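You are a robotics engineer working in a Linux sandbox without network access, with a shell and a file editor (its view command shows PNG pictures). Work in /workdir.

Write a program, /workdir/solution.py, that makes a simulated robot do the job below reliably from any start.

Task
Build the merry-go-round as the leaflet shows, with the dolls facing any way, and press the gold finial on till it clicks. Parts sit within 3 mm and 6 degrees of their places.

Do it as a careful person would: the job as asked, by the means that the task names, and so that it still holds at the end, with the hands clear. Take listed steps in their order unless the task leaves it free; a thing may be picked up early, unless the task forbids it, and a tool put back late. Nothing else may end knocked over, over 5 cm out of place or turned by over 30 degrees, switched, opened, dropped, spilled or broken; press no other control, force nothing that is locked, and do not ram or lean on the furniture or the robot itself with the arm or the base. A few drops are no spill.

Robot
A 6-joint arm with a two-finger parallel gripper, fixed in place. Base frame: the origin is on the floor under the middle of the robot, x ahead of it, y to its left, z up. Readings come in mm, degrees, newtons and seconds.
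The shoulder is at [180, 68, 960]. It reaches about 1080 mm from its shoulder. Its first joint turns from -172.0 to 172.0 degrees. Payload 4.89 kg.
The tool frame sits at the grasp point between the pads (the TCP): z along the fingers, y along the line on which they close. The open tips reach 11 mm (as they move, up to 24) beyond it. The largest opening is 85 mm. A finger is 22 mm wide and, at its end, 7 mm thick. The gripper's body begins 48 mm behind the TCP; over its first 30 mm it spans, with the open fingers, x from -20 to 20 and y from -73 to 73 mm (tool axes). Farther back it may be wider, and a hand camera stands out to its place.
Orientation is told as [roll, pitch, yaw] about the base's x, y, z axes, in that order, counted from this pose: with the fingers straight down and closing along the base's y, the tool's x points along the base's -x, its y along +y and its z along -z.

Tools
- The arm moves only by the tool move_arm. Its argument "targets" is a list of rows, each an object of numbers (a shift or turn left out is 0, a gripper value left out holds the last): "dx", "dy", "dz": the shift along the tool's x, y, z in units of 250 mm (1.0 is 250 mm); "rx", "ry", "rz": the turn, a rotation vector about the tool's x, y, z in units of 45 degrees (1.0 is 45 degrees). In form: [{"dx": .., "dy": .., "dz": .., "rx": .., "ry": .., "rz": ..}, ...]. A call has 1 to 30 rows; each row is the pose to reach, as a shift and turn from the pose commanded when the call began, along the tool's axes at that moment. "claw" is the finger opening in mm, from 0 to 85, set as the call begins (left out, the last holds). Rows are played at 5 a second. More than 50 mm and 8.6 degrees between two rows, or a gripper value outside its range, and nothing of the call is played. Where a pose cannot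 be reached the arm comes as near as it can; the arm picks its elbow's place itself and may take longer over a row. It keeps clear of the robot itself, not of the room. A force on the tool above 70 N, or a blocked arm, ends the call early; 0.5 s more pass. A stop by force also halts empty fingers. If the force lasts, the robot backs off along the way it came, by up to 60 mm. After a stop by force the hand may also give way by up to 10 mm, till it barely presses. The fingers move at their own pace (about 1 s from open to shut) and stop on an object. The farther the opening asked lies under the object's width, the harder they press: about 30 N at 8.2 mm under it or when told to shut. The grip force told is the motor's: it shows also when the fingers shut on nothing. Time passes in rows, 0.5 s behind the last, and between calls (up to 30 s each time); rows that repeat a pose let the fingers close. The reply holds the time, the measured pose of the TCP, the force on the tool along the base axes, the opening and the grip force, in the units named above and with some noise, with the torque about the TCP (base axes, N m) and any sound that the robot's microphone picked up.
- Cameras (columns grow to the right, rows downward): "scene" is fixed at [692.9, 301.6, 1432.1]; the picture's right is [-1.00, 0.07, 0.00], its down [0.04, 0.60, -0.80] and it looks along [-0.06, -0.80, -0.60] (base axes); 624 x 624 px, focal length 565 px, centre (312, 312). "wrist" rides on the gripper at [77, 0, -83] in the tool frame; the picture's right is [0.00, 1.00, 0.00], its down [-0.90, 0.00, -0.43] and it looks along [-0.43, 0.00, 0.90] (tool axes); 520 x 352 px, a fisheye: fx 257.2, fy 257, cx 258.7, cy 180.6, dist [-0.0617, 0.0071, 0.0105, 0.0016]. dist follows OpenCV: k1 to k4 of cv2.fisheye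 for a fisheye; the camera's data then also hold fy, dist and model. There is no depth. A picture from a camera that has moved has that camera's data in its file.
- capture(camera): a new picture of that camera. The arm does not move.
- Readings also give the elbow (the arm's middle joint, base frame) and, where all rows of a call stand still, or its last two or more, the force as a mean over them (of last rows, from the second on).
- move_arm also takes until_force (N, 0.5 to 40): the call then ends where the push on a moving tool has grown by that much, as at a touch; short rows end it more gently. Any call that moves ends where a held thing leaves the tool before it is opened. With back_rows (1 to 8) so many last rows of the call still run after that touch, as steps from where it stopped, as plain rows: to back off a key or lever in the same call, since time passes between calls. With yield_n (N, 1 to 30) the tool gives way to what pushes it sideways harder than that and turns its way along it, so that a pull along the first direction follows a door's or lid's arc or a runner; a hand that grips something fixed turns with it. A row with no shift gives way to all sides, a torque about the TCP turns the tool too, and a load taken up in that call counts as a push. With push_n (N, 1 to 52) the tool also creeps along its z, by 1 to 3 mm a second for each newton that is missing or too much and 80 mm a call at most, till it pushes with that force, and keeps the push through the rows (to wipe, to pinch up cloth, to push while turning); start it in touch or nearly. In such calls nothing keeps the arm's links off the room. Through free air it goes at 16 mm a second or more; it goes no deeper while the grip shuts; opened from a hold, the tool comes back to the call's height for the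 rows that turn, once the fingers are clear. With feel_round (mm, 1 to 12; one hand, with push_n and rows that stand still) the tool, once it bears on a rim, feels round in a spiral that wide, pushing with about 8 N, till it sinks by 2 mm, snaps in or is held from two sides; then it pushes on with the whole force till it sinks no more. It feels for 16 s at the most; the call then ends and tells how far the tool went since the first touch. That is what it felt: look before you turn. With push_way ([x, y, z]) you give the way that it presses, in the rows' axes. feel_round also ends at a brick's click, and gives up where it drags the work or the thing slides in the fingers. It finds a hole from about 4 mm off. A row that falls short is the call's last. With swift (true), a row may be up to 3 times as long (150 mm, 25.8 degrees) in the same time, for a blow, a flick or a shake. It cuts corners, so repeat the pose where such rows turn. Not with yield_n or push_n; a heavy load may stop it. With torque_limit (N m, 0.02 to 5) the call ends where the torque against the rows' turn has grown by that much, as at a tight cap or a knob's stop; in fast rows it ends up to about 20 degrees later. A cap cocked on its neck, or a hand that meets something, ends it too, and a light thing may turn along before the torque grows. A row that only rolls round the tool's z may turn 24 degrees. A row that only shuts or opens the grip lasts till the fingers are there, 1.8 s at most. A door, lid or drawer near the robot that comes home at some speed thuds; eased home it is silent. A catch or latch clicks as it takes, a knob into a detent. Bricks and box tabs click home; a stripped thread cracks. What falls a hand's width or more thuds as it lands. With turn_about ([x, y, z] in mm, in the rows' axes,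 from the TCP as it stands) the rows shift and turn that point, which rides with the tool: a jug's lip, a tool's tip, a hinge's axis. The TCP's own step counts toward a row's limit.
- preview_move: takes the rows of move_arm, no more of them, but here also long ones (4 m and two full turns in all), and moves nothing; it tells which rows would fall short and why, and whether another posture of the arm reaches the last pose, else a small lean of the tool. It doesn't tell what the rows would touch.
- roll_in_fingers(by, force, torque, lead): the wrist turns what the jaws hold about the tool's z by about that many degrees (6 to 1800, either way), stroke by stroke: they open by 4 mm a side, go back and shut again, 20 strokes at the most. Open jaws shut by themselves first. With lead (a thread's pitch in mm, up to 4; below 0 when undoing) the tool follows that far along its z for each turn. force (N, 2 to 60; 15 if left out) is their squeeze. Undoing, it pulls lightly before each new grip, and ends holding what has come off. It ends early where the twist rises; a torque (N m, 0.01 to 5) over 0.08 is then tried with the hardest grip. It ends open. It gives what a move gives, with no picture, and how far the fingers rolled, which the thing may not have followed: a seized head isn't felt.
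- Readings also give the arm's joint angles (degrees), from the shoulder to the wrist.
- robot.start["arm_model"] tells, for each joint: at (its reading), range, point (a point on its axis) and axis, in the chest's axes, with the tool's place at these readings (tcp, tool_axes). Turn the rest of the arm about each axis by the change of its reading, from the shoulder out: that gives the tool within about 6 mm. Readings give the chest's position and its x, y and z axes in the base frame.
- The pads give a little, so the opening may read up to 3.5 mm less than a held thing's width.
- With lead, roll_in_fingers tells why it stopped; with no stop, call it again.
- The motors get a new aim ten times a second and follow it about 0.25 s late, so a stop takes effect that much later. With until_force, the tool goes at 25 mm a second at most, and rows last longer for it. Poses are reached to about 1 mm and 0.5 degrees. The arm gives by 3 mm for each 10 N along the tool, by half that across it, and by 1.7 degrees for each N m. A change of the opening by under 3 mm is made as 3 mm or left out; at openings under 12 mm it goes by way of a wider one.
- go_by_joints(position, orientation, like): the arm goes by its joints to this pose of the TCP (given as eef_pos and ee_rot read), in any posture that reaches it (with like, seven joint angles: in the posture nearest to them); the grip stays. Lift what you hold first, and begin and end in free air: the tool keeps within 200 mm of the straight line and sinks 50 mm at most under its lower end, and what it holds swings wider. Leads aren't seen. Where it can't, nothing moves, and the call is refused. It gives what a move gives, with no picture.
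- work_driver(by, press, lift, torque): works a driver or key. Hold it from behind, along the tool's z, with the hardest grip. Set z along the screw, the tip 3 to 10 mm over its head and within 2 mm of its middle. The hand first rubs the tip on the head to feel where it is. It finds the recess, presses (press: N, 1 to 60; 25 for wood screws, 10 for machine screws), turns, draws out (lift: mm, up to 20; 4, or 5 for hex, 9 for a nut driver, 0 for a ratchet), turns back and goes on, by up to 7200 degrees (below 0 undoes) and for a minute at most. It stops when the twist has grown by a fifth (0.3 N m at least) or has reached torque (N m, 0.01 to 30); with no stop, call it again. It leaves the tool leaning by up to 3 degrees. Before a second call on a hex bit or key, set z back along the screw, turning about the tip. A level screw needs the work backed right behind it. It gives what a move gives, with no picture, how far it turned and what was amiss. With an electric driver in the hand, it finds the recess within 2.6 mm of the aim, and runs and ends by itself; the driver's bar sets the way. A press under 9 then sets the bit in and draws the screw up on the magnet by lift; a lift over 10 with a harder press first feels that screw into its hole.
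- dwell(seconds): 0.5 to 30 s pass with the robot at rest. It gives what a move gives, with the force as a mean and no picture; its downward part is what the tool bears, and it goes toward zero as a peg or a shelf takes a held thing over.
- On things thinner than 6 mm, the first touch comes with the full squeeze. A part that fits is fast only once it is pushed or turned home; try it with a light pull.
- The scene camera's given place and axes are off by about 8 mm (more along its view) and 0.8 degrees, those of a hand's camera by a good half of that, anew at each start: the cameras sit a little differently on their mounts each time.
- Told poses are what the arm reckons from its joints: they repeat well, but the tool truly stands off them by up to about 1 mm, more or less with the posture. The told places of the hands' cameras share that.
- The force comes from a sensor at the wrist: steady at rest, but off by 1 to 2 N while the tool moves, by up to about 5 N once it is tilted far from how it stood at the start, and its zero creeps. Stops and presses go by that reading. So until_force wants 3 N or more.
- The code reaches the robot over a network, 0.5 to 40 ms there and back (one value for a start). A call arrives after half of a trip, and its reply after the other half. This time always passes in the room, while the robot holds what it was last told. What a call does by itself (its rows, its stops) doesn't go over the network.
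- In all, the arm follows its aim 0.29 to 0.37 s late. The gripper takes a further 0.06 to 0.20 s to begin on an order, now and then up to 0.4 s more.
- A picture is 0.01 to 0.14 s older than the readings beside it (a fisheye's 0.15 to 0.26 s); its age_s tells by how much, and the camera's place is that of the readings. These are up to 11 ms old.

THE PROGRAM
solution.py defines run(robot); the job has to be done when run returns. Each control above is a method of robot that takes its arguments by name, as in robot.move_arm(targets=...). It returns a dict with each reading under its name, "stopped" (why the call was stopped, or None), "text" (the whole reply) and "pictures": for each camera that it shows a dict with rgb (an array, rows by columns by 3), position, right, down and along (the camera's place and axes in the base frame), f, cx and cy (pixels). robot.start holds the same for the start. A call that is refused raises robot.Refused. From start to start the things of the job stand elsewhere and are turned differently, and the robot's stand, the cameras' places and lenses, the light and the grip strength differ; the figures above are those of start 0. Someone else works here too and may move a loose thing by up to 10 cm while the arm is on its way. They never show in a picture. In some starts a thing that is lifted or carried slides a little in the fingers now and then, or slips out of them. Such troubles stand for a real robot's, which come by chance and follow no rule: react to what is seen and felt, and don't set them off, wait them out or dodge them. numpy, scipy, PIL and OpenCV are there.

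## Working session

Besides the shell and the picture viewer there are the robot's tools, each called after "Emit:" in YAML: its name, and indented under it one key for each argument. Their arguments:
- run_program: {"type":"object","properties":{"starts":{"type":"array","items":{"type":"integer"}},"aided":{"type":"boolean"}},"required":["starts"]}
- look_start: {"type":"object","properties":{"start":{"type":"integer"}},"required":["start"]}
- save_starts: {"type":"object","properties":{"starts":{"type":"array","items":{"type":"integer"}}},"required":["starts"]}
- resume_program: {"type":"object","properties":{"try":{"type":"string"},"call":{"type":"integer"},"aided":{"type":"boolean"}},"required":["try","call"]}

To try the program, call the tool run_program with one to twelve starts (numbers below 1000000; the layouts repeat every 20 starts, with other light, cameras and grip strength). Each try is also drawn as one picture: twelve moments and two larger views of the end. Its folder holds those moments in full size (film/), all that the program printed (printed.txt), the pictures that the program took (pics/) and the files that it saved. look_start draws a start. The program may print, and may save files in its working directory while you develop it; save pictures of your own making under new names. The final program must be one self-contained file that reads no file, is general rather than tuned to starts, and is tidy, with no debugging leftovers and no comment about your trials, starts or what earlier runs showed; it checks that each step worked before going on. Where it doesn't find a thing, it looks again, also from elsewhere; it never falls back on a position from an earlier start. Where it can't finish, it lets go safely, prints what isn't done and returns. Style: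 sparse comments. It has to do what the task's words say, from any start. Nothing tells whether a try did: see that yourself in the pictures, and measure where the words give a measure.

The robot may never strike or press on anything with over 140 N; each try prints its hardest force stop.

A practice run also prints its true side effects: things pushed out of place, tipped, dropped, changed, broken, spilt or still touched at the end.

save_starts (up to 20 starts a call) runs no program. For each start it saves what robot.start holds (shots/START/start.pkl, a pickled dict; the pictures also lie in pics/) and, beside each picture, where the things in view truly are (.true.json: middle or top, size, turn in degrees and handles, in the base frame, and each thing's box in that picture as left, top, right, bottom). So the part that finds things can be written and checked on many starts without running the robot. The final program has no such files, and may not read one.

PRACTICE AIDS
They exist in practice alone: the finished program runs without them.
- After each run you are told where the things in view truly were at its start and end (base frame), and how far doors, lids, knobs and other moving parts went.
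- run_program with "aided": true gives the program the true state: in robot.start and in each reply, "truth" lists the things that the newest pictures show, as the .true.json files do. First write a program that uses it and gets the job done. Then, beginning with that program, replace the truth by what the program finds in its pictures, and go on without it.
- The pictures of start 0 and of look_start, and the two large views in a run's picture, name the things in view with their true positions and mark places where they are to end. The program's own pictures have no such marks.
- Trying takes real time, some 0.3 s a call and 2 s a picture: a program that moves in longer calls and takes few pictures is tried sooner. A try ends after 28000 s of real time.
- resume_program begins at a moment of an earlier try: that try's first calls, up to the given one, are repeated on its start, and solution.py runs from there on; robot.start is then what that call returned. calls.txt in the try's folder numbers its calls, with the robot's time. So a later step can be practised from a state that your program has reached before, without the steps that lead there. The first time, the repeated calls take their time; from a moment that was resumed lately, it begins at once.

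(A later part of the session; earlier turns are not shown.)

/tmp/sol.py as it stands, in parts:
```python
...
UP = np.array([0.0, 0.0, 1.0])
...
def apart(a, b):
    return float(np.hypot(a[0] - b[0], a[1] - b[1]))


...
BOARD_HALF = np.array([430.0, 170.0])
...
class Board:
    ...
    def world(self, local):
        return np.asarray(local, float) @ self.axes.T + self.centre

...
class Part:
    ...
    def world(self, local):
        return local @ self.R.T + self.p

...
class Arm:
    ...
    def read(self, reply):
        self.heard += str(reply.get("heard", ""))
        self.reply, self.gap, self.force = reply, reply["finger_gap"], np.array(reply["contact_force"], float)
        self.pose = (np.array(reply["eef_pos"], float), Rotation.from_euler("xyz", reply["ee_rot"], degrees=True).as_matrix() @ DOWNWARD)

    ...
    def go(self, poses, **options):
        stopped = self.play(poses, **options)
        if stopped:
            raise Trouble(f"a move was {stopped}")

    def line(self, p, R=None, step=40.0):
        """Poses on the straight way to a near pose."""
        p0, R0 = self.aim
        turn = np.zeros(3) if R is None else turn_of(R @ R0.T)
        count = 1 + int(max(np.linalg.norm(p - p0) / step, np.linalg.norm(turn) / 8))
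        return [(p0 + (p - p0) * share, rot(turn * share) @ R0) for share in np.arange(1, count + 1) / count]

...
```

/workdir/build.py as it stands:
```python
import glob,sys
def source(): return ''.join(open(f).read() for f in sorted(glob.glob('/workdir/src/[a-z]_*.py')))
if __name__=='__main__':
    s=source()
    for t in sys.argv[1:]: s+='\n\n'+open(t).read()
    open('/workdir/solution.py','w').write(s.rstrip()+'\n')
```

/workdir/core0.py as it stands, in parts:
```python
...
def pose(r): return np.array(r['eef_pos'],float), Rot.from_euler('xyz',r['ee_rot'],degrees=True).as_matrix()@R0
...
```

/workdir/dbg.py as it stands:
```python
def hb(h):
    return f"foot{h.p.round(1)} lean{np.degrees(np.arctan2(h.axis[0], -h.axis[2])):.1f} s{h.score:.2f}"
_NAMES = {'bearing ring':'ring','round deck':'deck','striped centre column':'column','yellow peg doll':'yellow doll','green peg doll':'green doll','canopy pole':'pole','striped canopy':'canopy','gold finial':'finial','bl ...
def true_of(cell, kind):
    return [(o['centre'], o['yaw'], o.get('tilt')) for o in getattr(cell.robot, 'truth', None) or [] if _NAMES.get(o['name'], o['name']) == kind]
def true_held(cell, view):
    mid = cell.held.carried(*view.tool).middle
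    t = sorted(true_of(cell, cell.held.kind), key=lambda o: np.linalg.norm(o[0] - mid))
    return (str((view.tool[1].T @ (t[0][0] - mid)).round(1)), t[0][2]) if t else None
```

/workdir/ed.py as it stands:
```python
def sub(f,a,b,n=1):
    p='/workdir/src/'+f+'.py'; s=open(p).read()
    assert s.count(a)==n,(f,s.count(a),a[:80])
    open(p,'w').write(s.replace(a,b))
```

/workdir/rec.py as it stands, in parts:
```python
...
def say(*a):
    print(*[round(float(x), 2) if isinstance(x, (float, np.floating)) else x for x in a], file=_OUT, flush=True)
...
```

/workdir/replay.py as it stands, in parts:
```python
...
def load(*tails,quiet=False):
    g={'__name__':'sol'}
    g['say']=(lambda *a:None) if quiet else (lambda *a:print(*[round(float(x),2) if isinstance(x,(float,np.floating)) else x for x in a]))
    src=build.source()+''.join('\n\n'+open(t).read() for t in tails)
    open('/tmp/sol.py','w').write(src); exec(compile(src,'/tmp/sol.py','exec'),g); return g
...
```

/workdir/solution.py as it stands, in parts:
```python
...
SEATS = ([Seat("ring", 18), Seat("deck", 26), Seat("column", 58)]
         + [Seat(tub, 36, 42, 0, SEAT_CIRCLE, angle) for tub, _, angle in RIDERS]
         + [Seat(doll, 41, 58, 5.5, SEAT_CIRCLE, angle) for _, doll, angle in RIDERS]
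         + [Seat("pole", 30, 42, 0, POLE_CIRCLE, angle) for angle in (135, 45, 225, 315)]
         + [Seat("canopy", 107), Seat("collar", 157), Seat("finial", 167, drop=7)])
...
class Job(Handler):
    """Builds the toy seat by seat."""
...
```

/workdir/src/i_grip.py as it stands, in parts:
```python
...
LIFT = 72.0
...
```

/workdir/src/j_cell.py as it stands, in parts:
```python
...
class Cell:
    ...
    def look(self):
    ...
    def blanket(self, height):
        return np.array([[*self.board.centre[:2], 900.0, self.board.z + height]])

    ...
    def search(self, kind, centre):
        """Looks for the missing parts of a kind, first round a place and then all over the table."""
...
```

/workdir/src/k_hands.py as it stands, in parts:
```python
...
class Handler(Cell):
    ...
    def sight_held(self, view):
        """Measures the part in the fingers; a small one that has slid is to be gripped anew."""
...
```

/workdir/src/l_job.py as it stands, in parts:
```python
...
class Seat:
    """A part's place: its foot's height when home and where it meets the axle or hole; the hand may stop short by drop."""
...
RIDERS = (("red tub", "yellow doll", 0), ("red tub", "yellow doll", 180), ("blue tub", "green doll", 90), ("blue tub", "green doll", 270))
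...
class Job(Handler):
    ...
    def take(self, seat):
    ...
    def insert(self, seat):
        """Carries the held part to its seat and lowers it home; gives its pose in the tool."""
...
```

```bash
cd /workdir; cat > t_fin.py <<'E'
import re,sys,numpy as np
from scipy.spatial.transform import Rotation as Ro
np.set_printoptions(precision=2,suppress=True,linewidth=200)
import json,pickle
for run in sys.argv[1:]:
    L=open(f'runs/{run}/trace.txt').read().split('\n')
    i=max(k for k,l in enumerate(L) if l.startswith('=====') and 'finial' in l and not any('finial' in m and m.startswith('=====') for m in L[:k]))
    print(run)
    last=None; n=0
    for l in L[i:]:
        if l.startswith('held') or l.startswith('toy') or l.startswith('TROUBLE'): print('  ',l[:230])
        m=re.match(r'  #\d+ t.*?\] \[(.*?)\] F (\[.*?\])',l)
        if m: R=Ro.from_euler('xyz',[float(x) for x in m[1].split(',')],degrees=True).as_matrix()@np.diag([-1.,1,-1]); F=np.array(json.loads(m[2]))
        if l.startswith('  sunk'):
            p=np.array(re.search(r'\[(.*?)\]',l)[1].split(),float); y=R[:,1]; d=np.cross([0,0,1],y)
            print(f'({p@d:.1f},{p@y:.1f}):{p[2]:.1f} F{F@d:.0f},{F@y:.0f},{F[2]:.0f}',end=' | '); n+=1
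            if n%5==0: print()
        if l.startswith('TROUBLE'): break
E
./py t_fin.py 016_start60 016_start49 016_start50
```

```text
016_start60
   held foot[-13.8  -0.   17.6] lean72.2 s0.83 | firm foot[-13.8  -0.4  16.9] lean74.0 s0.75 0.72 | best foot[-13.8  -0.4  16.9] lean74.0 s0.75 0.72 | true None
   held foot[-13.8  -0.   17.6] lean72.2 s0.83 | firm foot[-13.8  -0.3  17.4] lean72.9 s0.64 0.63 | best foot[-13.8  -0.3  17.4] lean72.9 s0.64 0.63 | true None
   toy canopy [ 672.2  -510.31  855.15] turn -135.33 s 0.27 moved 0.29 | true [([672.0, -509.0, 790.0], -135.0, 0)]
(-0.1,0.8):178.3 F-1,-1,-6 | (0.1,-0.1):178.4 F-2,-1,-6 | (-0.2,-0.2):177.9 F-2,-1,-7 | (0.4,-0.3):178.5 F-1,-1,-6 | (-0.4,-1.1):179.4 F-1,-1,-6 | 
(-0.0,0.4):178.1 F-2,-3,-6 | (0.2,-1.0):179.5 F-1,-1,-6 | (-0.5,1.1):178.2 F-1,-2,-6 | (0.1,1.0):178.2 F-2,-2,-6 | (-0.4,0.0):179.1 F-1,-2,-5 | 
(-0.3,-0.5):177.9 F-3,-2,-6 | (1.4,0.7):179.2 F-2,-2,-6 | (-1.3,-0.8):179.7 F-1,-2,-6 | (-0.1,1.0):178.2 F-2,-3,-6 | (0.7,-1.6):180.3 F-1,-2,-6 | 
(-0.6,0.8):178.4 F2,-3,-8 | (1.2,0.4):179.3 F-2,-2,-5 | (-0.1,-0.3):178.5 F-1,-1,-6 | (-0.2,1.1):178.0 F-1,-3,-6 | (1.2,-1.2):180.2 F-2,-2,-5 | 
(-1.6,0.1):179.7 F-0,-3,-6 | (1.9,1.3):179.6 F-1,-2,-6 | (-0.6,-1.3):180.3 F-1,-2,-5 | (-1.0,1.6):179.3 F-1,-3,-6 | (2.2,0.6):179.8 F-1,-3,-5 | 
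(-2.3,-1.0):181.1 F-1,-2,-5 | (-0.6,1.1):178.1 F-1,-3,-6 | (0.7,-1.5):179.3 F-2,-2,-5 |    TROUBLE finial it does not go home
016_start49
   held foot[ 6.4 -0.  14.9] lean-109.7 s0.78 | firm foot[ 6.4  0.1 14.9] lean-110.0 s0.71 0.71 | best foot[ 6.4  0.1 14.9] lean-110.0 s0.71 0.71 | true None
   held foot[-13.2  -0.   17.6] lean71.8 s1.00 | firm foot[-13.4   0.2  16.2] lean74.5 s0.76 0.67 | best foot[-13.4   0.2  16.2] lean74.5 s0.76 0.67 | true None
   held foot[-13.2  -0.   17.6] lean71.8 s1.00 | firm foot[-13.2   0.2  16.6] lean74.2 s0.66 0.6 | best foot[-13.2   0.2  16.6] lean74.2 s0.66 0.6 | true None
   toy canopy [ 529.74 -510.44  855.49] turn -134.92 s 0.49 moved 0.63 | true [([531.0, -510.0, 790.0], -45.0, 0)]
(0.5,-0.3):179.2 F-1,1,1 | (0.4,-0.4):179.2 F-2,1,1 | (0.8,-0.5):177.4 F-2,1,1 | (-0.4,0.1):178.1 F-1,1,1 | (0.4,0.2):177.9 F-1,0,1 | 
(-0.1,-0.5):177.9 F-2,0,0 | (-0.0,0.1):177.3 F-2,0,1 | (0.4,-0.8):177.3 F-2,1,1 | (-1.0,-0.3):177.1 F-2,1,1 | (0.4,-0.6):178.1 F-3,1,1 | 
(-0.6,-1.7):177.5 F-2,2,1 | (-0.3,0.3):177.7 F-2,1,1 | (2.2,1.2):179.2 F-1,1,1 | (-1.1,-1.3):177.1 F-1,1,1 | (-0.7,-0.4):177.2 F-2,-0,1 | 
(-0.4,-0.3):176.7 F-2,2,0 | (-1.0,0.6):177.3 F-2,1,0 | (0.7,0.1):177.8 F-4,1,1 | (-0.6,-0.7):177.1 F-2,2,1 | (-0.3,0.9):177.2 F-2,0,1 | 
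(1.5,-1.7):178.4 F-2,1,1 | (-1.6,0.1):177.4 F-2,1,1 | (0.4,1.0):177.9 F-2,1,0 | (-0.2,-0.6):177.2 F-2,2,2 | (-1.4,0.0):178.0 F-1,0,0 | 
(2.1,0.4):178.8 F-1,1,1 | (-1.1,-1.8):177.0 F-2,1,1 | (-0.2,2.8):178.9 F-2,1,1 |    TROUBLE finial it does not go home
016_start50
   held foot[-11.    0.   25.1] lean71.9 s0.82 | firm foot[-10.8   0.5  24.9] lean73.2 s0.75 0.72 | best foot[-10.8   0.5  24.9] lean73.2 s0.75 0.72 | true None
   held foot[-11.    0.   25.1] lean71.9 s0.82 | firm foot[-10.3   0.5  25.4] lean71.3 s0.66 0.64 | best foot[-10.3   0.5  25.4] lean71.3 s0.66 0.64 | true None
   toy canopy [ 670.12 -510.56  855.05] turn -134.7 s 0.52 moved 1.49 | true [([672.0, -509.0, 790.0], -135.0, 0)]
(0.4,0.1):178.7 F2,-2,0 | (0.3,0.5):178.5 F1,-3,0 | (1.4,-0.2):177.7 F1,-3,-0 | (-0.9,1.4):178.6 F1,-2,-0 | (0.3,0.6):178.4 F1,-3,0 | 
(-0.4,-1.1):178.3 F1,-3,-1 | (0.0,1.1):178.3 F1,-3,0 | (1.3,-0.4):177.0 F2,-2,-0 | (-1.0,-0.2):178.4 F1,-3,-0 | (1.1,0.4):176.7 F1,-3,-1 | 
(-0.2,-0.4):178.2 F1,-3,-0 | (-0.9,1.1):178.4 F1,-3,0 | (1.7,-0.8):176.5 F1,-2,-0 | (-1.0,-0.4):178.1 F1,-3,0 | (1.2,0.8):176.9 F1,-3,-0 | 
(0.2,-2.4):178.0 F1,-3,0 | (-2.0,0.7):178.0 F1,-2,0 | (1.5,0.1):176.0 F1,-3,-1 | (-0.8,-1.0):177.7 F1,-2,-0 | (0.8,2.7):177.9 F1,-3,0 | 
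(0.9,-0.0):176.8 F1,-1,0 | (-1.2,0.6):177.9 F1,-3,0 | (1.4,-0.8):175.9 F1,-3,-1 | (-1.0,-3.0):178.0 F2,-3,0 | (-1.2,0.6):178.0 F1,-3,0 | 
(2.0,-1.0):175.8 F1,-1,-0 | (-0.7,0.1):178.0 F2,-3,-0 | (0.3,1.8):177.6 F1,-3,-1 |    TROUBLE finial it does not go home
```

```bash
cd /workdir; for k in ring deck column "red tub" "blue tub" "yellow doll" "green doll" pole canopy collar; do echo -n "$k: "; ./py t_peck.py "$k" 016 | awk '{printf "%s ", $3}'; echo; done; ./py t_peck.py pole 016 | awk '$3>3' | cut -c1-170
```

```text
ring: 1 2 2 1 1 7 2 1 7 6 6 1 
deck: 1 1 3 1 3 2 6 1 1 1 1 2 
column: 1 2 1 1 1 4 1 2 2 1 1 1 
red tub: 1 1 1 1 1 1 1 1 1 1 1 1 1 1 1 1 1 2 1 1 1 1 1 
blue tub: 1 1 1 1 1 1 1 1 1 1 1 1 1 1 1 1 1 1 1 1 1 1 
yellow doll: 1 1 1 1 1 1 1 1 1 1 1 1 1 1 1 2 1 1 1 1 1 1 
green doll: 1 1 1 1 1 1 1 1 1 1 1 1 1 1 1 1 1 1 1 1 1 1 
pole: 1 1 2 1 6 13 1 1 2 1 1 7 1 1 1 3 6 1 1 1 1 1 1 1 1 1 1 5 1 1 7 1 1 1 1 1 1 1 4 1 1 1 1 1 
canopy: 1 1 2 1 1 1 1 1 1 1 1 
collar: 1 3 1 1 8 2 1 6 3 1 1 
016_start49 n 6 last [-0.9  0.6 28.4] | held [14.7 0. 59. ] lean-15.0 -> [14.1 0.3 59. ] lean-14.9 | toy 0.86 yaw -175 | low 
016_start49 n 13 last [-1.7 -0.2 27.8] | held [15.1 0. 59.9] lean-15.2 -> [14.2 0. 60. ] lean-15.0 | toy 0.86 yaw 85 | low [-1.7 -0.2 27.8 -1.1  0.7 37.7 -1.1  0.5 37.8]
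016_start50 n 7 last [-1.4 -0.7 28.9] | held [26. -0. 55.5] lean-29.6 -> [24.9 0.3 55.9] lean-29.4 | toy 0.87 yaw -6 | low 
016_start55 n 6 last [-0.9 -0.7 28.2] | held [15.3 -0. 59.1] lean-15.0 -> [14.2 -0.1 59.2] lean-14.8 | toy 0.87 yaw -176 | low 
016_start59 n 5 last [-0.9 -0.1 28. ] | held [14.5 -0. 58.9] lean-14.9 -> [15.1 1. 58.9] lean-15.1 | toy 0.54 yaw -6 | low 
016_start60 n 7 last [-1.7  1.1 27.8] | held [15.1 -0. 60. ] lean-14.9 -> [13.4 -0.4 60.2] lean-14.6 | toy 0.87 yaw -87 | low 
016_start64 n 4 last [ 0.1 -0.4 29.6] | held [14.9 0. 59.4] lean-15.1 -> [13.4 0.3 59.6] lean-14.8 | toy 0.86 yaw -85 | low 
```

```bash
cd /workdir; cat > /tmp/e1.py <<'E'
from ed import sub
# firmer entry for the finial; its click may come while it is lowered
sub('l_job','''    """A part's place: its foot's height when home and where it meets the axle or hole; the hand may stop short by drop."""''',
 '''    """A part's place: its foot's height when home and where it meets the axle or hole.

    The hand may stop short of home by drop; push is the force that counts as a touch at the entry.
    """''')
sub('l_job','''    angle: float = 0.0


RIDERS''','''    angle: float = 0.0
    push: float = 4.0


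RIDERS''')
sub('l_job','Seat("finial", 167, drop=7)','Seat("finial", 167, drop=7, push=9)')
sub('l_job','dict(step=1.3, until_force=4)),','dict(step=1.3, until_force=seat.push)),')
sub('l_job','''        arm = self.arm
        arm.heard = ""
        for _ in range(6):''','''        arm = self.arm
        for _ in range(6):''')
sub('l_job','''        self.take(seat)
        held = self.insert(seat)''','''        self.take(seat)
        arm.heard = ""
        held = self.insert(seat)''')
# one test for a free way, shared by route and lift
sub('j_cell','''    def route(self, pose, opening):
        """The poses across that join the way up from here with the way down to a pose, clear of everything."""
        arm = self.arm
        posts = np.vstack([self.posts(), self.blanket(50 if apart(arm.aim[0], pose[0]) > 40 else -20)])
        fingers, body''','''    def way_test(self, opening, posts):
        """A test of whether the hand, with what it holds, passes through a list of poses clear of these posts."""
        arm = self.arm
        fingers, body''')
sub('j_cell','''                    return False
            return True

        def join(''','''                    return False
            return True

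        return free

    def route(self, pose, opening):
        """The poses across that join the way up from here with the way down to a pose, clear of everything."""
        arm = self.arm
        free = self.way_test(opening, np.vstack([self.posts(), self.blanket(50 if apart(arm.aim[0], pose[0]) > 40 else -20)]))

        def join(''')
sub('k_hands','''        arm.go(arm.line(arm.aim[0] + UP * 24, step=8) + [(arm.aim[0] + UP * rise, arm.aim[1]) for rise in (40, 56, LIFT, LIFT)])
        self.sight_held(self.look())
        return True
''','''        self.lift()
        self.sight_held(self.look())
        return True

    def lift(self):
        """Lifts the part just gripped; beside the board's edge it rises on a slant, away from the table's edge."""
        arm, (p, R) = self.arm, self.arm.aim
        local = self.board.local(p)
        inward = self.board.world(np.r_[np.clip(local[:2], 100 - BOARD_HALF, BOARD_HALF - [100, 0]), local[2]]) - p
        free = self.way_test(arm.gap, self.posts())
        for share in (1.0, 0.6, 0.0):
            slant = [(p + UP * (24 + (LIFT - 24) * t) + inward * share * t, R) for t in np.arange(1, 5) / 4]
            if not share or free(slant):
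                return arm.go(arm.line(p + UP * 24, step=8) + slant + slant[-1:])
''')
E
./py /tmp/e1.py; sed -n '/def way_test/,/def travel/p' src/j_cell.py | head -40
```

```text
    def way_test(self, opening, posts):
        """A test of whether the hand, with what it holds, passes through a list of poses clear of these posts."""
        arm = self.arm
        fingers, body = hand_points(round(opening), round(min(opening, arm.gap)))
        between = [self.held.world(skin)[::2] for skin in self.held.shape.skins] if self.held else [fingers[::6] * [1, 0.5, 1], fingers[::6] * [1, 0, 1]]
        cloud = np.vstack([fingers[::3], body[::2]] + between)
        cramped = max(arm.chain.solve([arm.aim])[1][0], -20)

        def free(poses):
            for dense in (poses, subdivided(poses, 4)):
                _, spare, links = arm.chain.solve(dense)
                needed = 6.0 if len(poses) < 3 else 10.0
                if spare.min() < min(-0.9, cramped - 1) or any(body_room(step, cloud, link, posts, self.board) < needed for step, link in zip(dense, links)):
                    return False
            return True

        return free

    def route(self, pose, opening):
        """The poses across that join the way up from here with the way down to a pose, clear of everything."""
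        arm = self.arm
        free = self.way_test(opening, np.vstack([self.posts(), self.blanket(50 if apart(arm.aim[0], pose[0]) > 40 else -20)]))

        def join(start, end, rises):
            for heights in rises:
                ends = [(np.r_[p[:2], max(p[2], height)], R) for (p, R), height in zip((start, end), heights)]
                for level in (True, False) if self.held else (False,):
                    across = arm.sweep(*ends, level)
                    if free(across):
                        return across
            return None

        ceilings = [arm.chain.ceiling(end) for end in (arm.aim, pose)]
        heights = np.arange(min(arm.aim[0][2], pose[0][2], self.board.z + 330), self.board.z + 340, 18)
        across = join(arm.aim, pose, [np.minimum(height, ceilings) for height in heights])
        if across:
            return across
        outward = unit(((arm.aim[0] + pose[0]) / 2 - arm.chain.points[0]) * [1, 1, 0])
        for out, height, lean in ((640, 250, 0), (700, 300, 20), (560, 330, 0)):
            for yaw in (yaw_of(arm.aim[1]), yaw_of(pose[1]), bearing(outward)):
```

View /workdir/start0/pics/000_scene.png

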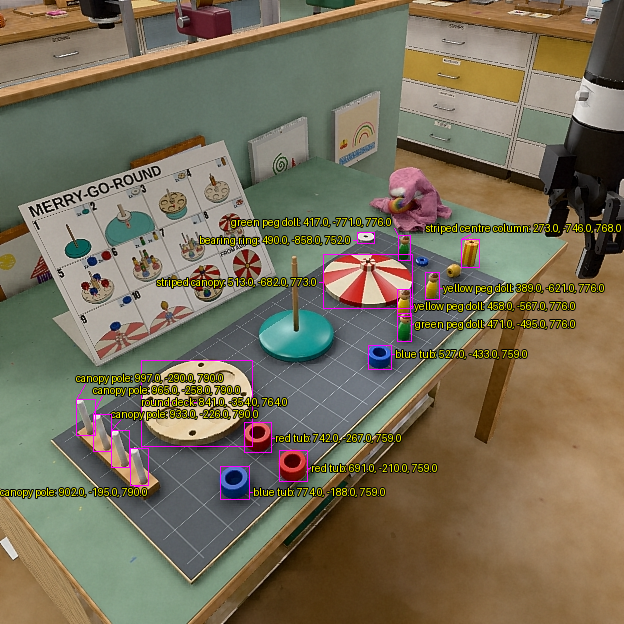

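```bash
cd /workdir; cat > /tmp/sp.py <<'E'
import pickle
for s in (45,47,49,50,60):
    L=pickle.load(open(f'runs/016_start{s}/replies.pkl','rb'))
    print(s,L[0][2]['eef_pos'])
E
./py /tmp/sp.py
```

```text
45 [497.5, -293.9, 1069.7]
47 [332.3, -299.1, 994.0]
49 [312.7, -354.5, 1003.1]
50 [375.6, -394.4, 998.1]
60 [467.0, -394.1, 1012.2]
```

```bash
cd /workdir; cat > x5.py <<'E'
_run5 = run
def run(robot):
    x = robot.start["eef_pos"][0]
    if min(abs(x - a) for a in (497.5, 332.3, 312.7, 375.6, 467.0)) > 0.6 and int(x) % 2 == 0:
        say("TEST press_from_above")
        Job.press_in_grip = lambda self, held, seat: None
        if int(x) % 4 == 0:
            SEATS[-1] = replace(SEATS[-1], push=4.0)
    _run5(robot)
E
python3 build.py dbg.py x5.py rec.py && cp solution.py snap/017.py && python3 -m py_compile solution.py && echo ok
```

```text
ok
```

Emit:
run_program:
  starts: [45,47,49,50,60,62,63,71,72,74,76,77]
  aided: true

```text
start 45: the program ran to its end; ended at 2378 s after 1308 calls; force stops 0; side effects: none; picture: runs/017_start45/film.png
truly, at the start (base frame, mm): bearing ring middle [378.0, -902.0, 752.0], turned -135.0 degrees; round deck middle [771.0, -424.0, 764.0], turned -135.0 degrees; striped centre column middle [208.0, -684.0, 776.0], turned 54.0 degrees; red tub middle [615.0, -263.0, 759.0], turned -101.0 degrees; yellow peg doll middle [634.0, -687.0, 776.0], turned -1.0 degrees; canopy pole middle [831.0, -265.0, 790.0], turned -135.0 degrees; blue tub middle [720.0, -239.0, 759.0], turned 125.0 degrees; green peg doll middle [535.0, -687.0, 776.0], turned 6.0 degrees; canopy pole middle [863.0, -297.0, 790.0], turned -135.0 degrees; red tub middle [662.0, -335.0, 759.0], turned 106.0 degrees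; yellow peg doll middle [361.0, -669.0, 776.0], turned -81.0 degrees; canopy pole middle [894.0, -329.0, 790.0], turned -135.0 degrees; blue tub middle [549.0, -415.0, 759.0], turned 28.0 degrees; green peg doll middle [282.0, -712.0, 776.0], turned -11.0 degrees; canopy pole middle [926.0, -361.0, 790.0], turned -135.0 degrees; striped canopy middle [440.0, -772.0, 773.0], turned 133.0 degrees
truly, at the end (base frame, mm): round deck middle [601.0, -580.0, 790.0], turned -135.0 degrees; red tub middle [562.0, -620.0, 795.0], turned -126.0 degrees; blue tub middle [562.0, -541.0, 795.0], turned 0.0 degrees; green peg doll middle [562.0, -540.0, 817.0], turned -55.0 degrees; canopy pole middle [525.0, -580.0, 820.0], turned 49.0 degrees; yellow peg doll middle [562.0, -620.0, 817.0], turned -48.0 degrees; canopy pole middle [601.0, -656.0, 820.0], turned 31.0 degrees; striped canopy middle [600.0, -580.0, 880.0], turned 164.0 degrees; blue collar middle [601.0, -580.0, 910.0], turned -136.0 degrees; gold finial middle [197.0, -756.0, 761.0], turned 52.0 degrees; grey project board middle [569.0, -548.0, 752.0], turned -135.0 degrees; merry-go-round plinth middle [601.0, -580.0, 837.0], turned -135.0 degrees
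pole: a move was stopped in row 4: the held thing left the tool; the commanded pose is now the measured one
pole: it could not be taken
pole: a move was stopped in row 6: the held thing left the tool; the commanded pose is now the measured one
pole: it does not go home
pole: it could not be taken
finial: it is not to be found
finial: it is not to be found
finial: it is not to be found
Stopped: the finial could not be fitted.
Not done: finial.

start 47: the program ran to its end; ended at 1223 s after 770 calls; force stops 0; side effects: merry collar on the floor; picture: runs/017_start47/film.png
truly, at the start (base frame, mm): bearing ring middle [254.0, -555.0, 752.0], turned 41.0 degrees; round deck middle [822.0, -325.0, 764.0], turned -41.0 degrees; striped centre column middle [343.0, -691.0, 776.0], turned 57.0 degrees; red tub middle [813.0, -40.0, 759.0], turned -56.0 degrees; yellow peg doll middle [571.0, -352.0, 776.0], turned -148.0 degrees; canopy pole middle [902.0, -124.0, 790.0], turned -135.0 degrees; blue tub middle [755.0, -142.0, 759.0], turned 2.0 degrees; green peg doll middle [505.0, -442.0, 776.0], turned 162.0 degrees; canopy pole middle [933.0, -156.0, 790.0], turned -135.0 degrees; red tub middle [735.0, -213.0, 759.0], turned 134.0 degrees; yellow peg doll middle [365.0, -543.0, 776.0], turned 44.0 degrees; canopy pole middle [965.0, -188.0, 790.0], turned -135.0 degrees; blue tub middle [668.0, -250.0, 759.0], turned -179.0 degrees; green peg doll middle [321.0, -563.0, 776.0], turned -135.0 degrees; canopy pole middle [997.0, -219.0, 790.0], turned -135.0 degrees; striped canopy middle [532.0, -632.0, 773.0], turned -50.0 degrees
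truly, at the end (base frame, mm): round deck middle [671.0, -438.0, 790.0], turned -46.0 degrees; red tub middle [712.0, -399.0, 795.0], turned -83.0 degrees; canopy pole middle [747.0, -440.0, 820.0], turned 59.0 degrees; blue tub middle [633.0, -397.0, 795.0], turned -13.0 degrees; green peg doll middle [633.0, -397.0, 817.0], turned 157.0 degrees; yellow peg doll middle [712.0, -398.0, 817.0], turned 67.0 degrees; canopy pole middle [673.0, -362.0, 820.0], turned 169.0 degrees; striped canopy middle [672.0, -438.0, 880.0], turned -16.0 degrees; gold finial middle [296.0, -600.0, 761.0], turned 80.0 degrees; grey project board middle [640.0, -407.0, 752.0], turned -135.0 degrees; merry-go-round plinth middle [671.0, -438.0, 837.0], turned -135.0 degrees
pole: it does not go home
collar: a move was stopped in row 1: the held thing left the tool; the commanded pose is now the measured one
collar: there is no place to look from
collar: it is not to be found
collar: it is not to be found
Stopped: the collar could not be fitted.
Not done: collar, finial.

start 49: the program ran to its end; ended at 987 s after 578 calls; force stops 0; side effects: none; picture: runs/017_start49/film.png
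truly, at the start (base frame, mm): bearing ring middle [172.0, -773.0, 749.0], turned 51.0 degrees; round deck middle [710.0, -366.0, 764.0], turned -42.0 degrees; striped centre column middle [218.0, -675.0, 776.0], turned -147.0 degrees; red tub middle [726.0, -135.0, 759.0], turned -72.0 degrees; yellow peg doll middle [327.0, -559.0, 776.0], turned -133.0 degrees; canopy pole middle [760.0, -195.0, 790.0], turned -135.0 degrees; blue tub middle [665.0, -210.0, 759.0], turned -141.0 degrees; green peg doll middle [281.0, -576.0, 776.0], turned 55.0 degrees; canopy pole middle [792.0, -226.0, 790.0], turned -135.0 degrees; red tub middle [580.0, -241.0, 759.0], turned -135.0 degrees; yellow peg doll middle [443.0, -420.0, 776.0], turned -146.0 degrees; canopy pole middle [824.0, -258.0, 790.0], turned -135.0 degrees; blue tub middle [508.0, -347.0, 759.0], turned 178.0 degrees; green peg doll middle [266.0, -742.0, 776.0], turned 171.0 degrees; canopy pole middle [856.0, -290.0, 790.0], turned -135.0 degrees; striped canopy middle [401.0, -663.0, 773.0], turned 140.0 degrees
truly, at the end (base frame, mm): round deck middle [530.0, -510.0, 790.0], turned -45.0 degrees; blue tub middle [491.0, -470.0, 795.0], turned -137.0 degrees; canopy pole middle [531.0, -586.0, 820.0], turned -169.0 degrees; red tub middle [491.0, -550.0, 795.0], turned -160.0 degrees; yellow peg doll middle [491.0, -549.0, 817.0], turned 152.0 degrees; blue tub middle [570.0, -549.0, 795.0], turned 93.0 degrees; green peg doll middle [490.0, -470.0, 817.0], turned -166.0 degrees; canopy pole middle [454.0, -510.0, 820.0], turned -59.0 degrees; striped canopy middle [530.0, -509.0, 880.0], turned 105.0 degrees; blue collar middle [530.0, -510.0, 910.0], turned 160.0 degrees; gold finial middle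 [530.0, -509.0, 933.0], turned 90.0 degrees; grey project board middle [498.0, -477.0, 752.0], turned -135.0 degrees; merry-go-round plinth middle [530.0, -509.0, 837.0], turned -135.0 degrees
ring: it has slid in the fingers
finial: it has slid in the fingers
finial: it has slid in the fingers
The merry-go-round is built.

start 50: the program ran to its end; ended at 853 s after 540 calls; force stops 0; side effects: none; picture: runs/017_start50/film.png
truly, at the start (base frame, mm): bearing ring middle [487.0, -851.0, 752.0], turned 108.0 degrees; round deck middle [841.0, -354.0, 764.0], turned -135.0 degrees; striped centre column middle [309.0, -687.0, 776.0], turned -46.0 degrees; red tub middle [653.0, -205.0, 756.0], turned 173.0 degrees; yellow peg doll middle [547.0, -429.0, 776.0], turned -63.0 degrees; canopy pole middle [902.0, -194.0, 790.0], turned -135.0 degrees; blue tub middle [803.0, -209.0, 759.0], turned -63.0 degrees; green peg doll middle [499.0, -513.0, 776.0], turned -129.0 degrees; canopy pole middle [933.0, -226.0, 790.0], turned -135.0 degrees; red tub middle [721.0, -240.0, 759.0], turned -135.0 degrees; yellow peg doll middle [365.0, -590.0, 776.0], turned -135.0 degrees; canopy pole middle [965.0, -258.0, 790.0], turned -135.0 degrees; blue tub middle [614.0, -385.0, 759.0], turned 25.0 degrees; green peg doll middle [360.0, -655.0, 776.0], turned 15.0 degrees; canopy pole middle [997.0, -290.0, 790.0], turned -135.0 degrees; striped canopy middle [513.0, -682.0, 773.0], turned -135.0 degrees
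truly, at the end (base frame, mm): round deck middle [671.0, -509.0, 790.0], turned -136.0 degrees; canopy pole middle [748.0, -511.0, 820.0], turned -161.0 degrees; blue tub middle [633.0, -468.0, 795.0], turned -79.0 degrees; red tub middle [712.0, -470.0, 795.0], turned -121.0 degrees; yellow peg doll middle [712.0, -470.0, 817.0], turned -119.0 degrees; canopy pole middle [673.0, -433.0, 820.0], turned 159.0 degrees; green peg doll middle [633.0, -468.0, 817.0], turned 12.0 degrees; striped canopy middle [672.0, -509.0, 880.0], turned -136.0 degrees; blue collar middle [672.0, -509.0, 910.0], turned -102.0 degrees; gold finial middle [672.0, -509.0, 933.0], turned 118.0 degrees; grey project board middle [640.0, -477.0, 752.0], turned -135.0 degrees; merry-go-round plinth middle [672.0, -509.0, 837.0], turned -135.0 degrees
collar: the fingers did not close on it
collar: the arm refused a move: row 5 steps farther than a row can; nothing moved
The merry-go-round is built.

start 60: the program ran to its end; ended at 848 s after 500 calls; force stops 0; side effects: none; picture: runs/017_start60/film.png
truly, at the start (base frame, mm): bearing ring middle [490.0, -858.0, 752.0], turned 162.0 degrees; round deck middle [841.0, -354.0, 764.0], turned -135.0 degrees; striped centre column middle [274.0, -746.0, 768.0], turned -176.0 degrees; red tub middle [691.0, -210.0, 759.0], turned 145.0 degrees; yellow peg doll middle [389.0, -621.0, 776.0], turned -158.0 degrees; canopy pole middle [902.0, -194.0, 790.0], turned -135.0 degrees; blue tub middle [774.0, -187.0, 759.0], turned -135.0 degrees; green peg doll middle [471.0, -495.0, 776.0], turned -152.0 degrees; canopy pole middle [933.0, -226.0, 790.0], turned -135.0 degrees; red tub middle [742.0, -267.0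, 759.0], turned 126.0 degrees; yellow peg doll middle [458.0, -567.0, 776.0], turned -150.0 degrees; canopy pole middle [965.0, -258.0, 790.0], turned -135.0 degrees; blue tub middle [528.0, -433.0, 759.0], turned -92.0 degrees; green peg doll middle [417.0, -771.0, 776.0], turned -27.0 degrees; canopy pole middle [997.0, -290.0, 790.0], turned -135.0 degrees; striped canopy middle [513.0, -682.0, 773.0], turned -135.0 degrees
truly, at the end (base frame, mm): round deck middle [679.0, -510.0, 790.0], turned -135.0 degrees; yellow peg doll middle [719.0, -470.0, 817.0], turned -28.0 degrees; canopy pole middle [755.0, -510.0, 820.0], turned -149.0 degrees; red tub middle [719.0, -470.0, 795.0], turned 111.0 degrees; canopy pole middle [680.0, -434.0, 820.0], turned 178.0 degrees; blue tub middle [639.0, -470.0, 795.0], turned -79.0 degrees; green peg doll middle [640.0, -470.0, 817.0], turned -46.0 degrees; canopy pole middle [603.0, -509.0, 820.0], turned -102.0 degrees; striped canopy middle [679.0, -510.0, 880.0], turned -135.0 degrees; blue collar middle [679.0, -510.0, 910.0], turned 138.0 degrees; gold finial middle [679.0, -510.0, 933.0], turned 81.0 degrees; grey project board middle [640.0, -477.0, 752.0], turned -135.0 degrees; merry-go-round plinth middle [679.0, -510.0, 837.0], turned -136.0 degrees
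The merry-go-round is built.

start 62: the program ran to its end; ended at 844 s after 486 calls; force stops 0; side effects: none; picture: runs/017_start62/film.png
truly, at the start (base frame, mm): bearing ring middle [272.0, -866.0, 752.0], turned -135.0 degrees; round deck middle [650.0, -415.0, 764.0], turned -24.0 degrees; striped centre column middle [219.0, -789.0, 776.0], turned -43.0 degrees; red tub middle [857.0, -276.0, 755.0], turned 86.0 degrees; yellow peg doll middle [351.0, -525.0, 776.0], turned 4.0 degrees; canopy pole middle [725.0, -230.0, 790.0], turned -135.0 degrees; blue tub middle [597.0, -223.0, 759.0], turned -135.0 degrees; green peg doll middle [413.0, -461.0, 776.0], turned 32.0 degrees; canopy pole middle [757.0, -262.0, 790.0], turned -135.0 degrees; red tub middle [568.0, -279.0, 759.0], turned 129.0 degrees; yellow peg doll middle [204.0, -675.0, 776.0], turned 85.0 degrees; canopy pole middle [788.0, -294.0, 790.0], turned -135.0 degrees; blue tub middle [461.0, -372.0, 759.0], turned -22.0 degrees; green peg doll middle [81.0, -664.0, 776.0], turned 78.0 degrees; canopy pole middle [820.0, -325.0, 790.0], turned -135.0 degrees; striped canopy middle [336.0, -718.0, 773.0], turned -135.0 degrees
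truly, at the end (base frame, mm): round deck middle [495.0, -545.0, 790.0], turned -46.0 degrees; yellow peg doll middle [455.0, -584.0, 817.0], turned 21.0 degrees; blue tub middle [457.0, -505.0, 795.0], turned 39.0 degrees; canopy pole middle [494.0, -621.0, 820.0], turned 9.0 degrees; red tub middle [455.0, -584.0, 795.0], turned 103.0 degrees; canopy pole middle [496.0, -469.0, 820.0], turned 169.0 degrees; green peg doll middle [456.0, -505.0, 817.0], turned 100.0 degrees; canopy pole middle [419.0, -543.0, 820.0], turned -60.0 degrees; striped canopy middle [495.0, -545.0, 880.0], turned -136.0 degrees; blue collar middle [495.0, -545.0, 910.0], turned -122.0 degrees; gold finial middle [495.0, -545.0, 933.0], turned -135.0 degrees; grey project board middle [463.0, -513.0, 752.0], turned -135.0 degrees; merry-go-round plinth middle [495.0, -545.0, 837.0], turned -135.0 degrees
The merry-go-round is built.

start 63: the program ran to its end; ended at 941 s after 575 calls; force stops 0; side effects: none; picture: runs/017_start63/film.png
truly, at the start (base frame, mm): bearing ring middle [55.0, -573.0, 752.0], turned -74.0 degrees; round deck middle [647.0, -255.0, 764.0], turned -157.0 degrees; striped centre column middle [100.0, -641.0, 768.0], turned -39.0 degrees; red tub middle [631.0, -14.0, 759.0], turned -121.0 degrees; yellow peg doll middle [226.0, -469.0, 776.0], turned -34.0 degrees; canopy pole middle [725.0, -88.0, 790.0], turned -135.0 degrees; blue tub middle [598.0, -81.0, 759.0], turned -135.0 degrees; green peg doll middle [202.0, -529.0, 776.0], turned 69.0 degrees; canopy pole middle [757.0, -120.0, 790.0], turned -135.0 degrees; red tub middle [544.0, -134.0, 759.0], turned -135.0 degrees; yellow peg doll middle [450.0, -512.0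, 776.0], turned -165.0 degrees; canopy pole middle [788.0, -152.0, 790.0], turned -135.0 degrees; blue tub middle [399.0, -304.0, 759.0], turned -80.0 degrees; green peg doll middle [134.0, -669.0, 768.0], turned -129.0 degrees; canopy pole middle [820.0, -184.0, 790.0], turned -135.0 degrees; striped canopy middle [336.0, -576.0, 773.0], turned -135.0 degrees
truly, at the end (base frame, mm): round deck middle [496.0, -403.0, 790.0], turned -134.0 degrees; yellow peg doll middle [457.0, -443.0, 817.0], turned -54.0 degrees; blue tub middle [456.0, -365.0, 795.0], turned -60.0 degrees; canopy pole middle [497.0, -479.0, 820.0], turned -178.0 degrees; red tub middle [457.0, -443.0, 795.0], turned -149.0 degrees; canopy pole middle [495.0, -327.0, 820.0], turned 171.0 degrees; green peg doll middle [455.0, -365.0, 817.0], turned -105.0 degrees; canopy pole middle [419.0, -404.0, 820.0], turned -57.0 degrees; striped canopy middle [496.0, -403.0, 880.0], turned -135.0 degrees; blue collar middle [496.0, -403.0, 910.0], turned -119.0 degrees; gold finial middle [495.0, -403.0, 933.0], turned -88.0 degrees; grey project board middle [463.0, -371.0, 752.0], turned -135.0 degrees; merry-go-round plinth middle [495.0, -403.0, 837.0], turned -135.0 degrees
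The merry-go-round is built.

start 71: the program ran to its end; ended at 937 s after 542 calls; force stops 0; side effects: none; picture: runs/017_start71/film.png
truly, at the start (base frame, mm): bearing ring middle [308.0, -760.0, 752.0], turned -135.0 degrees; round deck middle [701.0, -292.0, 764.0], turned -173.0 degrees; striped centre column middle [256.0, -734.0, 776.0], turned 120.0 degrees; red tub middle [702.0, -12.0, 759.0], turned -117.0 degrees; yellow peg doll middle [576.0, -568.0, 776.0], turned -96.0 degrees; canopy pole middle [760.0, -124.0, 790.0], turned -135.0 degrees; blue tub middle [633.0, -117.0, 759.0], turned -135.0 degrees; green peg doll middle [368.0, -392.0, 776.0], turned -18.0 degrees; canopy pole middle [792.0, -156.0, 790.0], turned -135.0 degrees; red tub middle [580.0, -170.0, 759.0], turned -135.0 degrees; yellow peg doll middle [489.0, -552.0, 776.0], turned -160.0 degrees; canopy pole middle [824.0, -187.0, 790.0], turned -135.0 degrees; blue tub middle [469.0, -332.0, 759.0], turned -34.0 degrees; green peg doll middle [208.0, -577.0, 776.0], turned -139.0 degrees; canopy pole middle [856.0, -219.0, 790.0], turned -135.0 degrees; striped canopy middle [371.0, -612.0, 773.0], turned -135.0 degrees
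truly, at the end (base frame, mm): round deck middle [531.0, -438.0, 790.0], turned 135.0 degrees; red tub middle [571.0, -399.0, 795.0], turned -175.0 degrees; yellow peg doll middle [571.0, -399.0, 817.0], turned -136.0 degrees; canopy pole middle [607.0, -439.0, 820.0], turned 78.0 degrees; blue tub middle [492.0, -398.0, 795.0], turned -140.0 degrees; canopy pole middle [455.0, -438.0, 820.0], turned 80.0 degrees; green peg doll middle [491.0, -399.0, 817.0], turned -84.0 degrees; canopy pole middle [532.0, -362.0, 820.0], turned 38.0 degrees; striped canopy middle [530.0, -439.0, 880.0], turned -136.0 degrees; blue collar middle [530.0, -438.0, 910.0], turned 78.0 degrees; gold finial middle [531.0, -438.0, 933.0], turned -92.0 degrees; grey project board middle [499.0, -407.0, 752.0], turned -135.0 degrees; merry-go-round plinth middle [531.0, -438.0, 837.0], turned -135.0 degrees
red tub: a move was stopped in row 9: the held thing left the tool; the commanded pose is now the measured one
pole: a move was stopped in row 6: the held thing left the tool; the commanded pose is now the measured one
collar: a move was stopped in row 4: the held thing left the tool; the commanded pose is now the measured one
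The merry-go-round is built.

start 72: the program ran to its end; ended at 818 s after 482 calls; force stops 0; side effects: none; picture: runs/017_start72/film.png
truly, at the start (base frame, mm): bearing ring middle [135.0, -630.0, 752.0], turned -48.0 degrees; round deck middle [670.0, -282.0, 764.0], turned 122.0 degrees; striped centre column middle [29.0, -669.0, 754.0], turned -45.0 degrees; red tub middle [668.0, -27.0, 757.0], turned -79.0 degrees; yellow peg doll middle [453.0, -349.0, 776.0], turned -36.0 degrees; canopy pole middle [725.0, -159.0, 790.0], turned -135.0 degrees; blue tub middle [598.0, -152.0, 759.0], turned -135.0 degrees; green peg doll middle [328.0, -438.0, 776.0], turned -120.0 degrees; canopy pole middle [757.0, -191.0, 790.0], turned -135.0 degrees; red tub middle [547.0, -185.0, 759.0], turned -63.0 degrees; yellow peg doll middle [188.0, -554.0, 776.0], turned -135.0 degrees; canopy pole middle [788.0, -223.0, 790.0], turned -135.0 degrees; blue tub middle [491.0, -258.0, 759.0], turned -135.0 degrees; green peg doll middle [198.0, -642.0, 776.0], turned -66.0 degrees; canopy pole middle [820.0, -255.0, 790.0], turned -135.0 degrees; striped canopy middle [356.0, -617.0, 773.0], turned -49.0 degrees
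truly, at the end (base frame, mm): round deck middle [495.0, -473.0, 790.0], turned 135.0 degrees; red tub middle [535.0, -433.0, 795.0], turned -122.0 degrees; blue tub middle [456.0, -433.0, 795.0], turned -160.0 degrees; yellow peg doll middle [535.0, -432.0, 817.0], turned -135.0 degrees; canopy pole middle [495.0, -397.0, 820.0], turned 170.0 degrees; green peg doll middle [455.0, -433.0, 817.0], turned -70.0 degrees; striped canopy middle [495.0, -473.0, 880.0], turned -75.0 degrees; blue collar middle [495.0, -473.0, 910.0], turned 120.0 degrees; gold finial middle [495.0, -473.0, 933.0], turned -131.0 degrees; grey project board middle [463.0, -442.0, 752.0], turned -135.0 degrees
red tub: it has slid in the fingers
The merry-go-round is built.

start 74: the program ran to its end; ended at 1031 s after 643 calls; force stops 0; side effects: none; picture: runs/017_start74/film.png
truly, at the start (base frame, mm): bearing ring middle [449.0, -831.0, 752.0], turned -135.0 degrees; round deck middle [821.0, -334.0, 764.0], turned 44.0 degrees; striped centre column middle [335.0, -841.0, 754.0], turned -48.0 degrees; red tub middle [1075.0, -295.0, 756.0], turned -93.0 degrees; yellow peg doll middle [528.0, -449.0, 776.0], turned -151.0 degrees; canopy pole middle [902.0, -194.0, 790.0], turned -135.0 degrees; blue tub middle [788.0, -182.0, 759.0], turned 48.0 degrees; green peg doll middle [574.0, -375.0, 776.0], turned 158.0 degrees; canopy pole middle [933.0, -226.0, 790.0], turned -135.0 degrees; red tub middle [921.0, -416.0, 759.0], turned -41.0 degrees; yellow peg doll middle [703.0, -614.0, 776.0], turned -30.0 degrees; canopy pole middle [965.0, -258.0, 790.0], turned -135.0 degrees; blue tub middle [668.0, -293.0, 759.0], turned -135.0 degrees;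 green peg doll middle [276.0, -623.0, 776.0], turned -17.0 degrees; canopy pole middle [997.0, -290.0, 790.0], turned -135.0 degrees; striped canopy middle [512.0, -642.0, 773.0], turned 59.0 degrees
truly, at the end (base frame, mm): round deck middle [672.0, -509.0, 790.0], turned 46.0 degrees; yellow peg doll middle [633.0, -550.0, 817.0], turned -177.0 degrees; canopy pole middle [673.0, -585.0, 820.0], turned -119.0 degrees; blue tub middle [631.0, -470.0, 795.0], turned 34.0 degrees; canopy pole middle [671.0, -433.0, 820.0], turned -168.0 degrees; red tub middle [633.0, -550.0, 795.0], turned 43.0 degrees; canopy pole middle [596.0, -510.0, 820.0], turned -80.0 degrees; green peg doll middle [631.0, -470.0, 817.0], turned 21.0 degrees; striped canopy middle [672.0, -509.0, 880.0], turned 46.0 degrees; blue collar middle [672.0, -509.0, 910.0], turned -11.0 degrees; gold finial middle [672.0, -509.0, 933.0], turned 163.0 degrees; grey project board middle [640.0, -477.0, 752.0], turned -135.0 degrees; merry-go-round plinth middle [672.0, -509.0, 837.0], turned -135.0 degrees
deck: a move was stopped in row 9: the held thing left the tool; the commanded pose is now the measured one
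blue tub: the fingers did not close on it
The merry-go-round is built.

start 76: the program ran to its end; ended at 3425 s after 1663 calls; force stops 0; side effects: none; picture: runs/017_start76/film.png
truly, at the start (base frame, mm): bearing ring middle [210.0, -725.0, 752.0], turned -137.0 degrees; round deck middle [667.0, -217.0, 764.0], turned 58.0 degrees; striped centre column middle [136.0, -700.0, 754.0], turned 136.0 degrees; red tub middle [798.0, -85.0, 757.0], turned -33.0 degrees; yellow peg doll middle [431.0, -267.0, 776.0], turned -138.0 degrees; canopy pole middle [725.0, -89.0, 790.0], turned -135.0 degrees; blue tub middle [597.0, -81.0, 759.0], turned -135.0 degrees; green peg doll middle [323.0, -383.0, 776.0], turned -86.0 degrees; canopy pole middle [757.0, -120.0, 790.0], turned -135.0 degrees; red tub middle [544.0, -134.0, 759.0], turned -135.0 degrees; yellow peg doll middle [188.0, -484.0, 776.0], turned -135.0 degrees; canopy pole middle [788.0, -152.0, 790.0], turned -135.0 degrees; blue tub middle [491.0, -187.0, 759.0], turned -135.0 degrees; green peg doll middle [83.0, -556.0, 776.0], turned -130.0 degrees; canopy pole middle [820.0, -184.0, 790.0], turned -135.0 degrees; striped canopy middle [381.0, -551.0, 773.0], turned -139.0 degrees
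truly, at the end (base frame, mm): round deck middle [495.0, -403.0, 790.0], turned 12.0 degrees; striped centre column middle [495.0, -404.0, 834.0], turned 163.0 degrees; red tub middle [551.0, -391.0, 795.0], turned -101.0 degrees; yellow peg doll middle [441.0, -416.0, 817.0], turned -133.0 degrees; canopy pole middle [725.0, -89.0, 790.0], turned -135.0 degrees; blue tub middle [364.0, -313.0, 759.0], turned -75.0 degrees; green peg doll middle [508.0, -459.0, 817.0], turned -144.0 degrees; canopy pole middle [757.0, -120.0, 790.0], turned -135.0 degrees; red tub middle [441.0, -415.0, 795.0], turned 157.0 degrees; yellow peg doll middle [551.0, -391.0, 817.0], turned -127.0 degrees; canopy pole middle [788.0, -152.0, 790.0], turned -135.0 degrees; blue tub middle [508.0, -459.0, 795.0], turned 177.0 degrees; green peg doll middle [426.0, -247.0, 776.0], turned -14.0 degrees; canopy pole middle [820.0, -184.0, 790.0], turned -135.0 degrees; striped canopy middle [381.0, -551.0, 773.0], turned -139.0 degrees; blue collar middle [102.0, -643.0, 745.0], turned 179.0 degrees
green doll: it does not go home
The red tub was felt to go home and is seen nowhere else.
The red tub was felt to go home and is seen nowhere else.
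The blue tub was felt to go home and is seen nowhere else.
blue tub: it has slid in the fingers
The red tub was felt to go home and is seen nowhere else.
The red tub was felt to go home and is seen nowhere else.
The blue tub was felt to go home and is seen nowhere else.
blue tub: it does not go home
The red tub was felt to go home and is seen nowhere else.
red tub: the hand cannot get at it
The red tub was felt to go home and is seen nowhere else.
red tub: it is not to be found
The red tub was felt to go home and is seen nowhere else.
red tub: the hand cannot get at it
The red tub was felt to go home and is seen nowhere else.
red tub: it is not to be found
Stopped: the red tub could not be fitted.
Not done: red tub, blue tub, blue tub, yellow doll, yellow doll, green doll, green doll, pole, pole, pole, pole, canopy, collar, finial.

start 77: the program ran to its end; ended at 1077 s after 624 calls; force stops 0; side effects: none; picture: runs/017_start77/film.png
truly, at the start (base frame, mm): bearing ring middle [347.0, -817.0, 752.0], turned 158.0 degrees; round deck middle [792.0, -406.0, 764.0], turned -79.0 degrees; striped centre column middle [199.0, -714.0, 776.0], turned 155.0 degrees; red tub middle [925.0, -212.0, 757.0], turned 24.0 degrees; yellow peg doll middle [435.0, -555.0, 776.0], turned 136.0 degrees; canopy pole middle [866.0, -230.0, 790.0], turned -135.0 degrees; blue tub middle [748.0, -198.0, 759.0], turned 149.0 degrees; green peg doll middle [374.0, -633.0, 776.0], turned -20.0 degrees; canopy pole middle [898.0, -262.0, 790.0], turned -135.0 degrees; red tub middle [686.0, -276.0, 759.0], turned -135.0 degrees; yellow peg doll middle [447.0, -506.0, 776.0], turned -139.0 degrees; canopy pole middle [930.0, -293.0, 790.0], turned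 -135.0 degrees; blue tub middle [528.0, -482.0, 759.0], turned -74.0 degrees; green peg doll middle [314.0, -687.0, 776.0], turned -161.0 degrees; canopy pole middle [962.0, -325.0, 790.0], turned -135.0 degrees; striped canopy middle [491.0, -712.0, 773.0], turned -141.0 degrees
truly, at the end (base frame, mm): round deck middle [637.0, -544.0, 790.0], turned -45.0 degrees; red tub middle [676.0, -505.0, 795.0], turned -9.0 degrees; yellow peg doll middle [676.0, -505.0, 817.0], turned 156.0 degrees; canopy pole middle [561.0, -545.0, 820.0], turned 179.0 degrees; blue tub middle [597.0, -505.0, 795.0], turned 161.0 degrees; canopy pole middle [713.0, -544.0, 820.0], turned -159.0 degrees; blue tub middle [676.0, -584.0, 795.0], turned -59.0 degrees; green peg doll middle [597.0, -504.0, 817.0], turned -116.0 degrees; canopy pole middle [637.0, -468.0, 820.0], turned 119.0 degrees; striped canopy middle [637.0, -544.0, 880.0], turned -135.0 degrees; blue collar middle [637.0, -545.0, 910.0], turned -169.0 degrees; gold finial middle [637.0, -544.0, 933.0], turned -124.0 degrees; grey project board middle [605.0, -513.0, 752.0], turned -135.0 degrees; merry-go-round plinth middle [637.0, -544.0, 837.0], turned -135.0 degrees
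ring: a move was stopped in row 9: the held thing left the tool; the commanded pose is now the measured one
red tub: it has slid in the fingers
pole: a move was stopped in row 12: the held thing left the tool; the commanded pose is now the measured one
pole: it has slid in the fingers
pole: it has slid in the fingers
canopy: a move was stopped in row 8: the held thing left the tool; the commanded pose is now the measured one
finial: it did not click
The merry-go-round is built.
```

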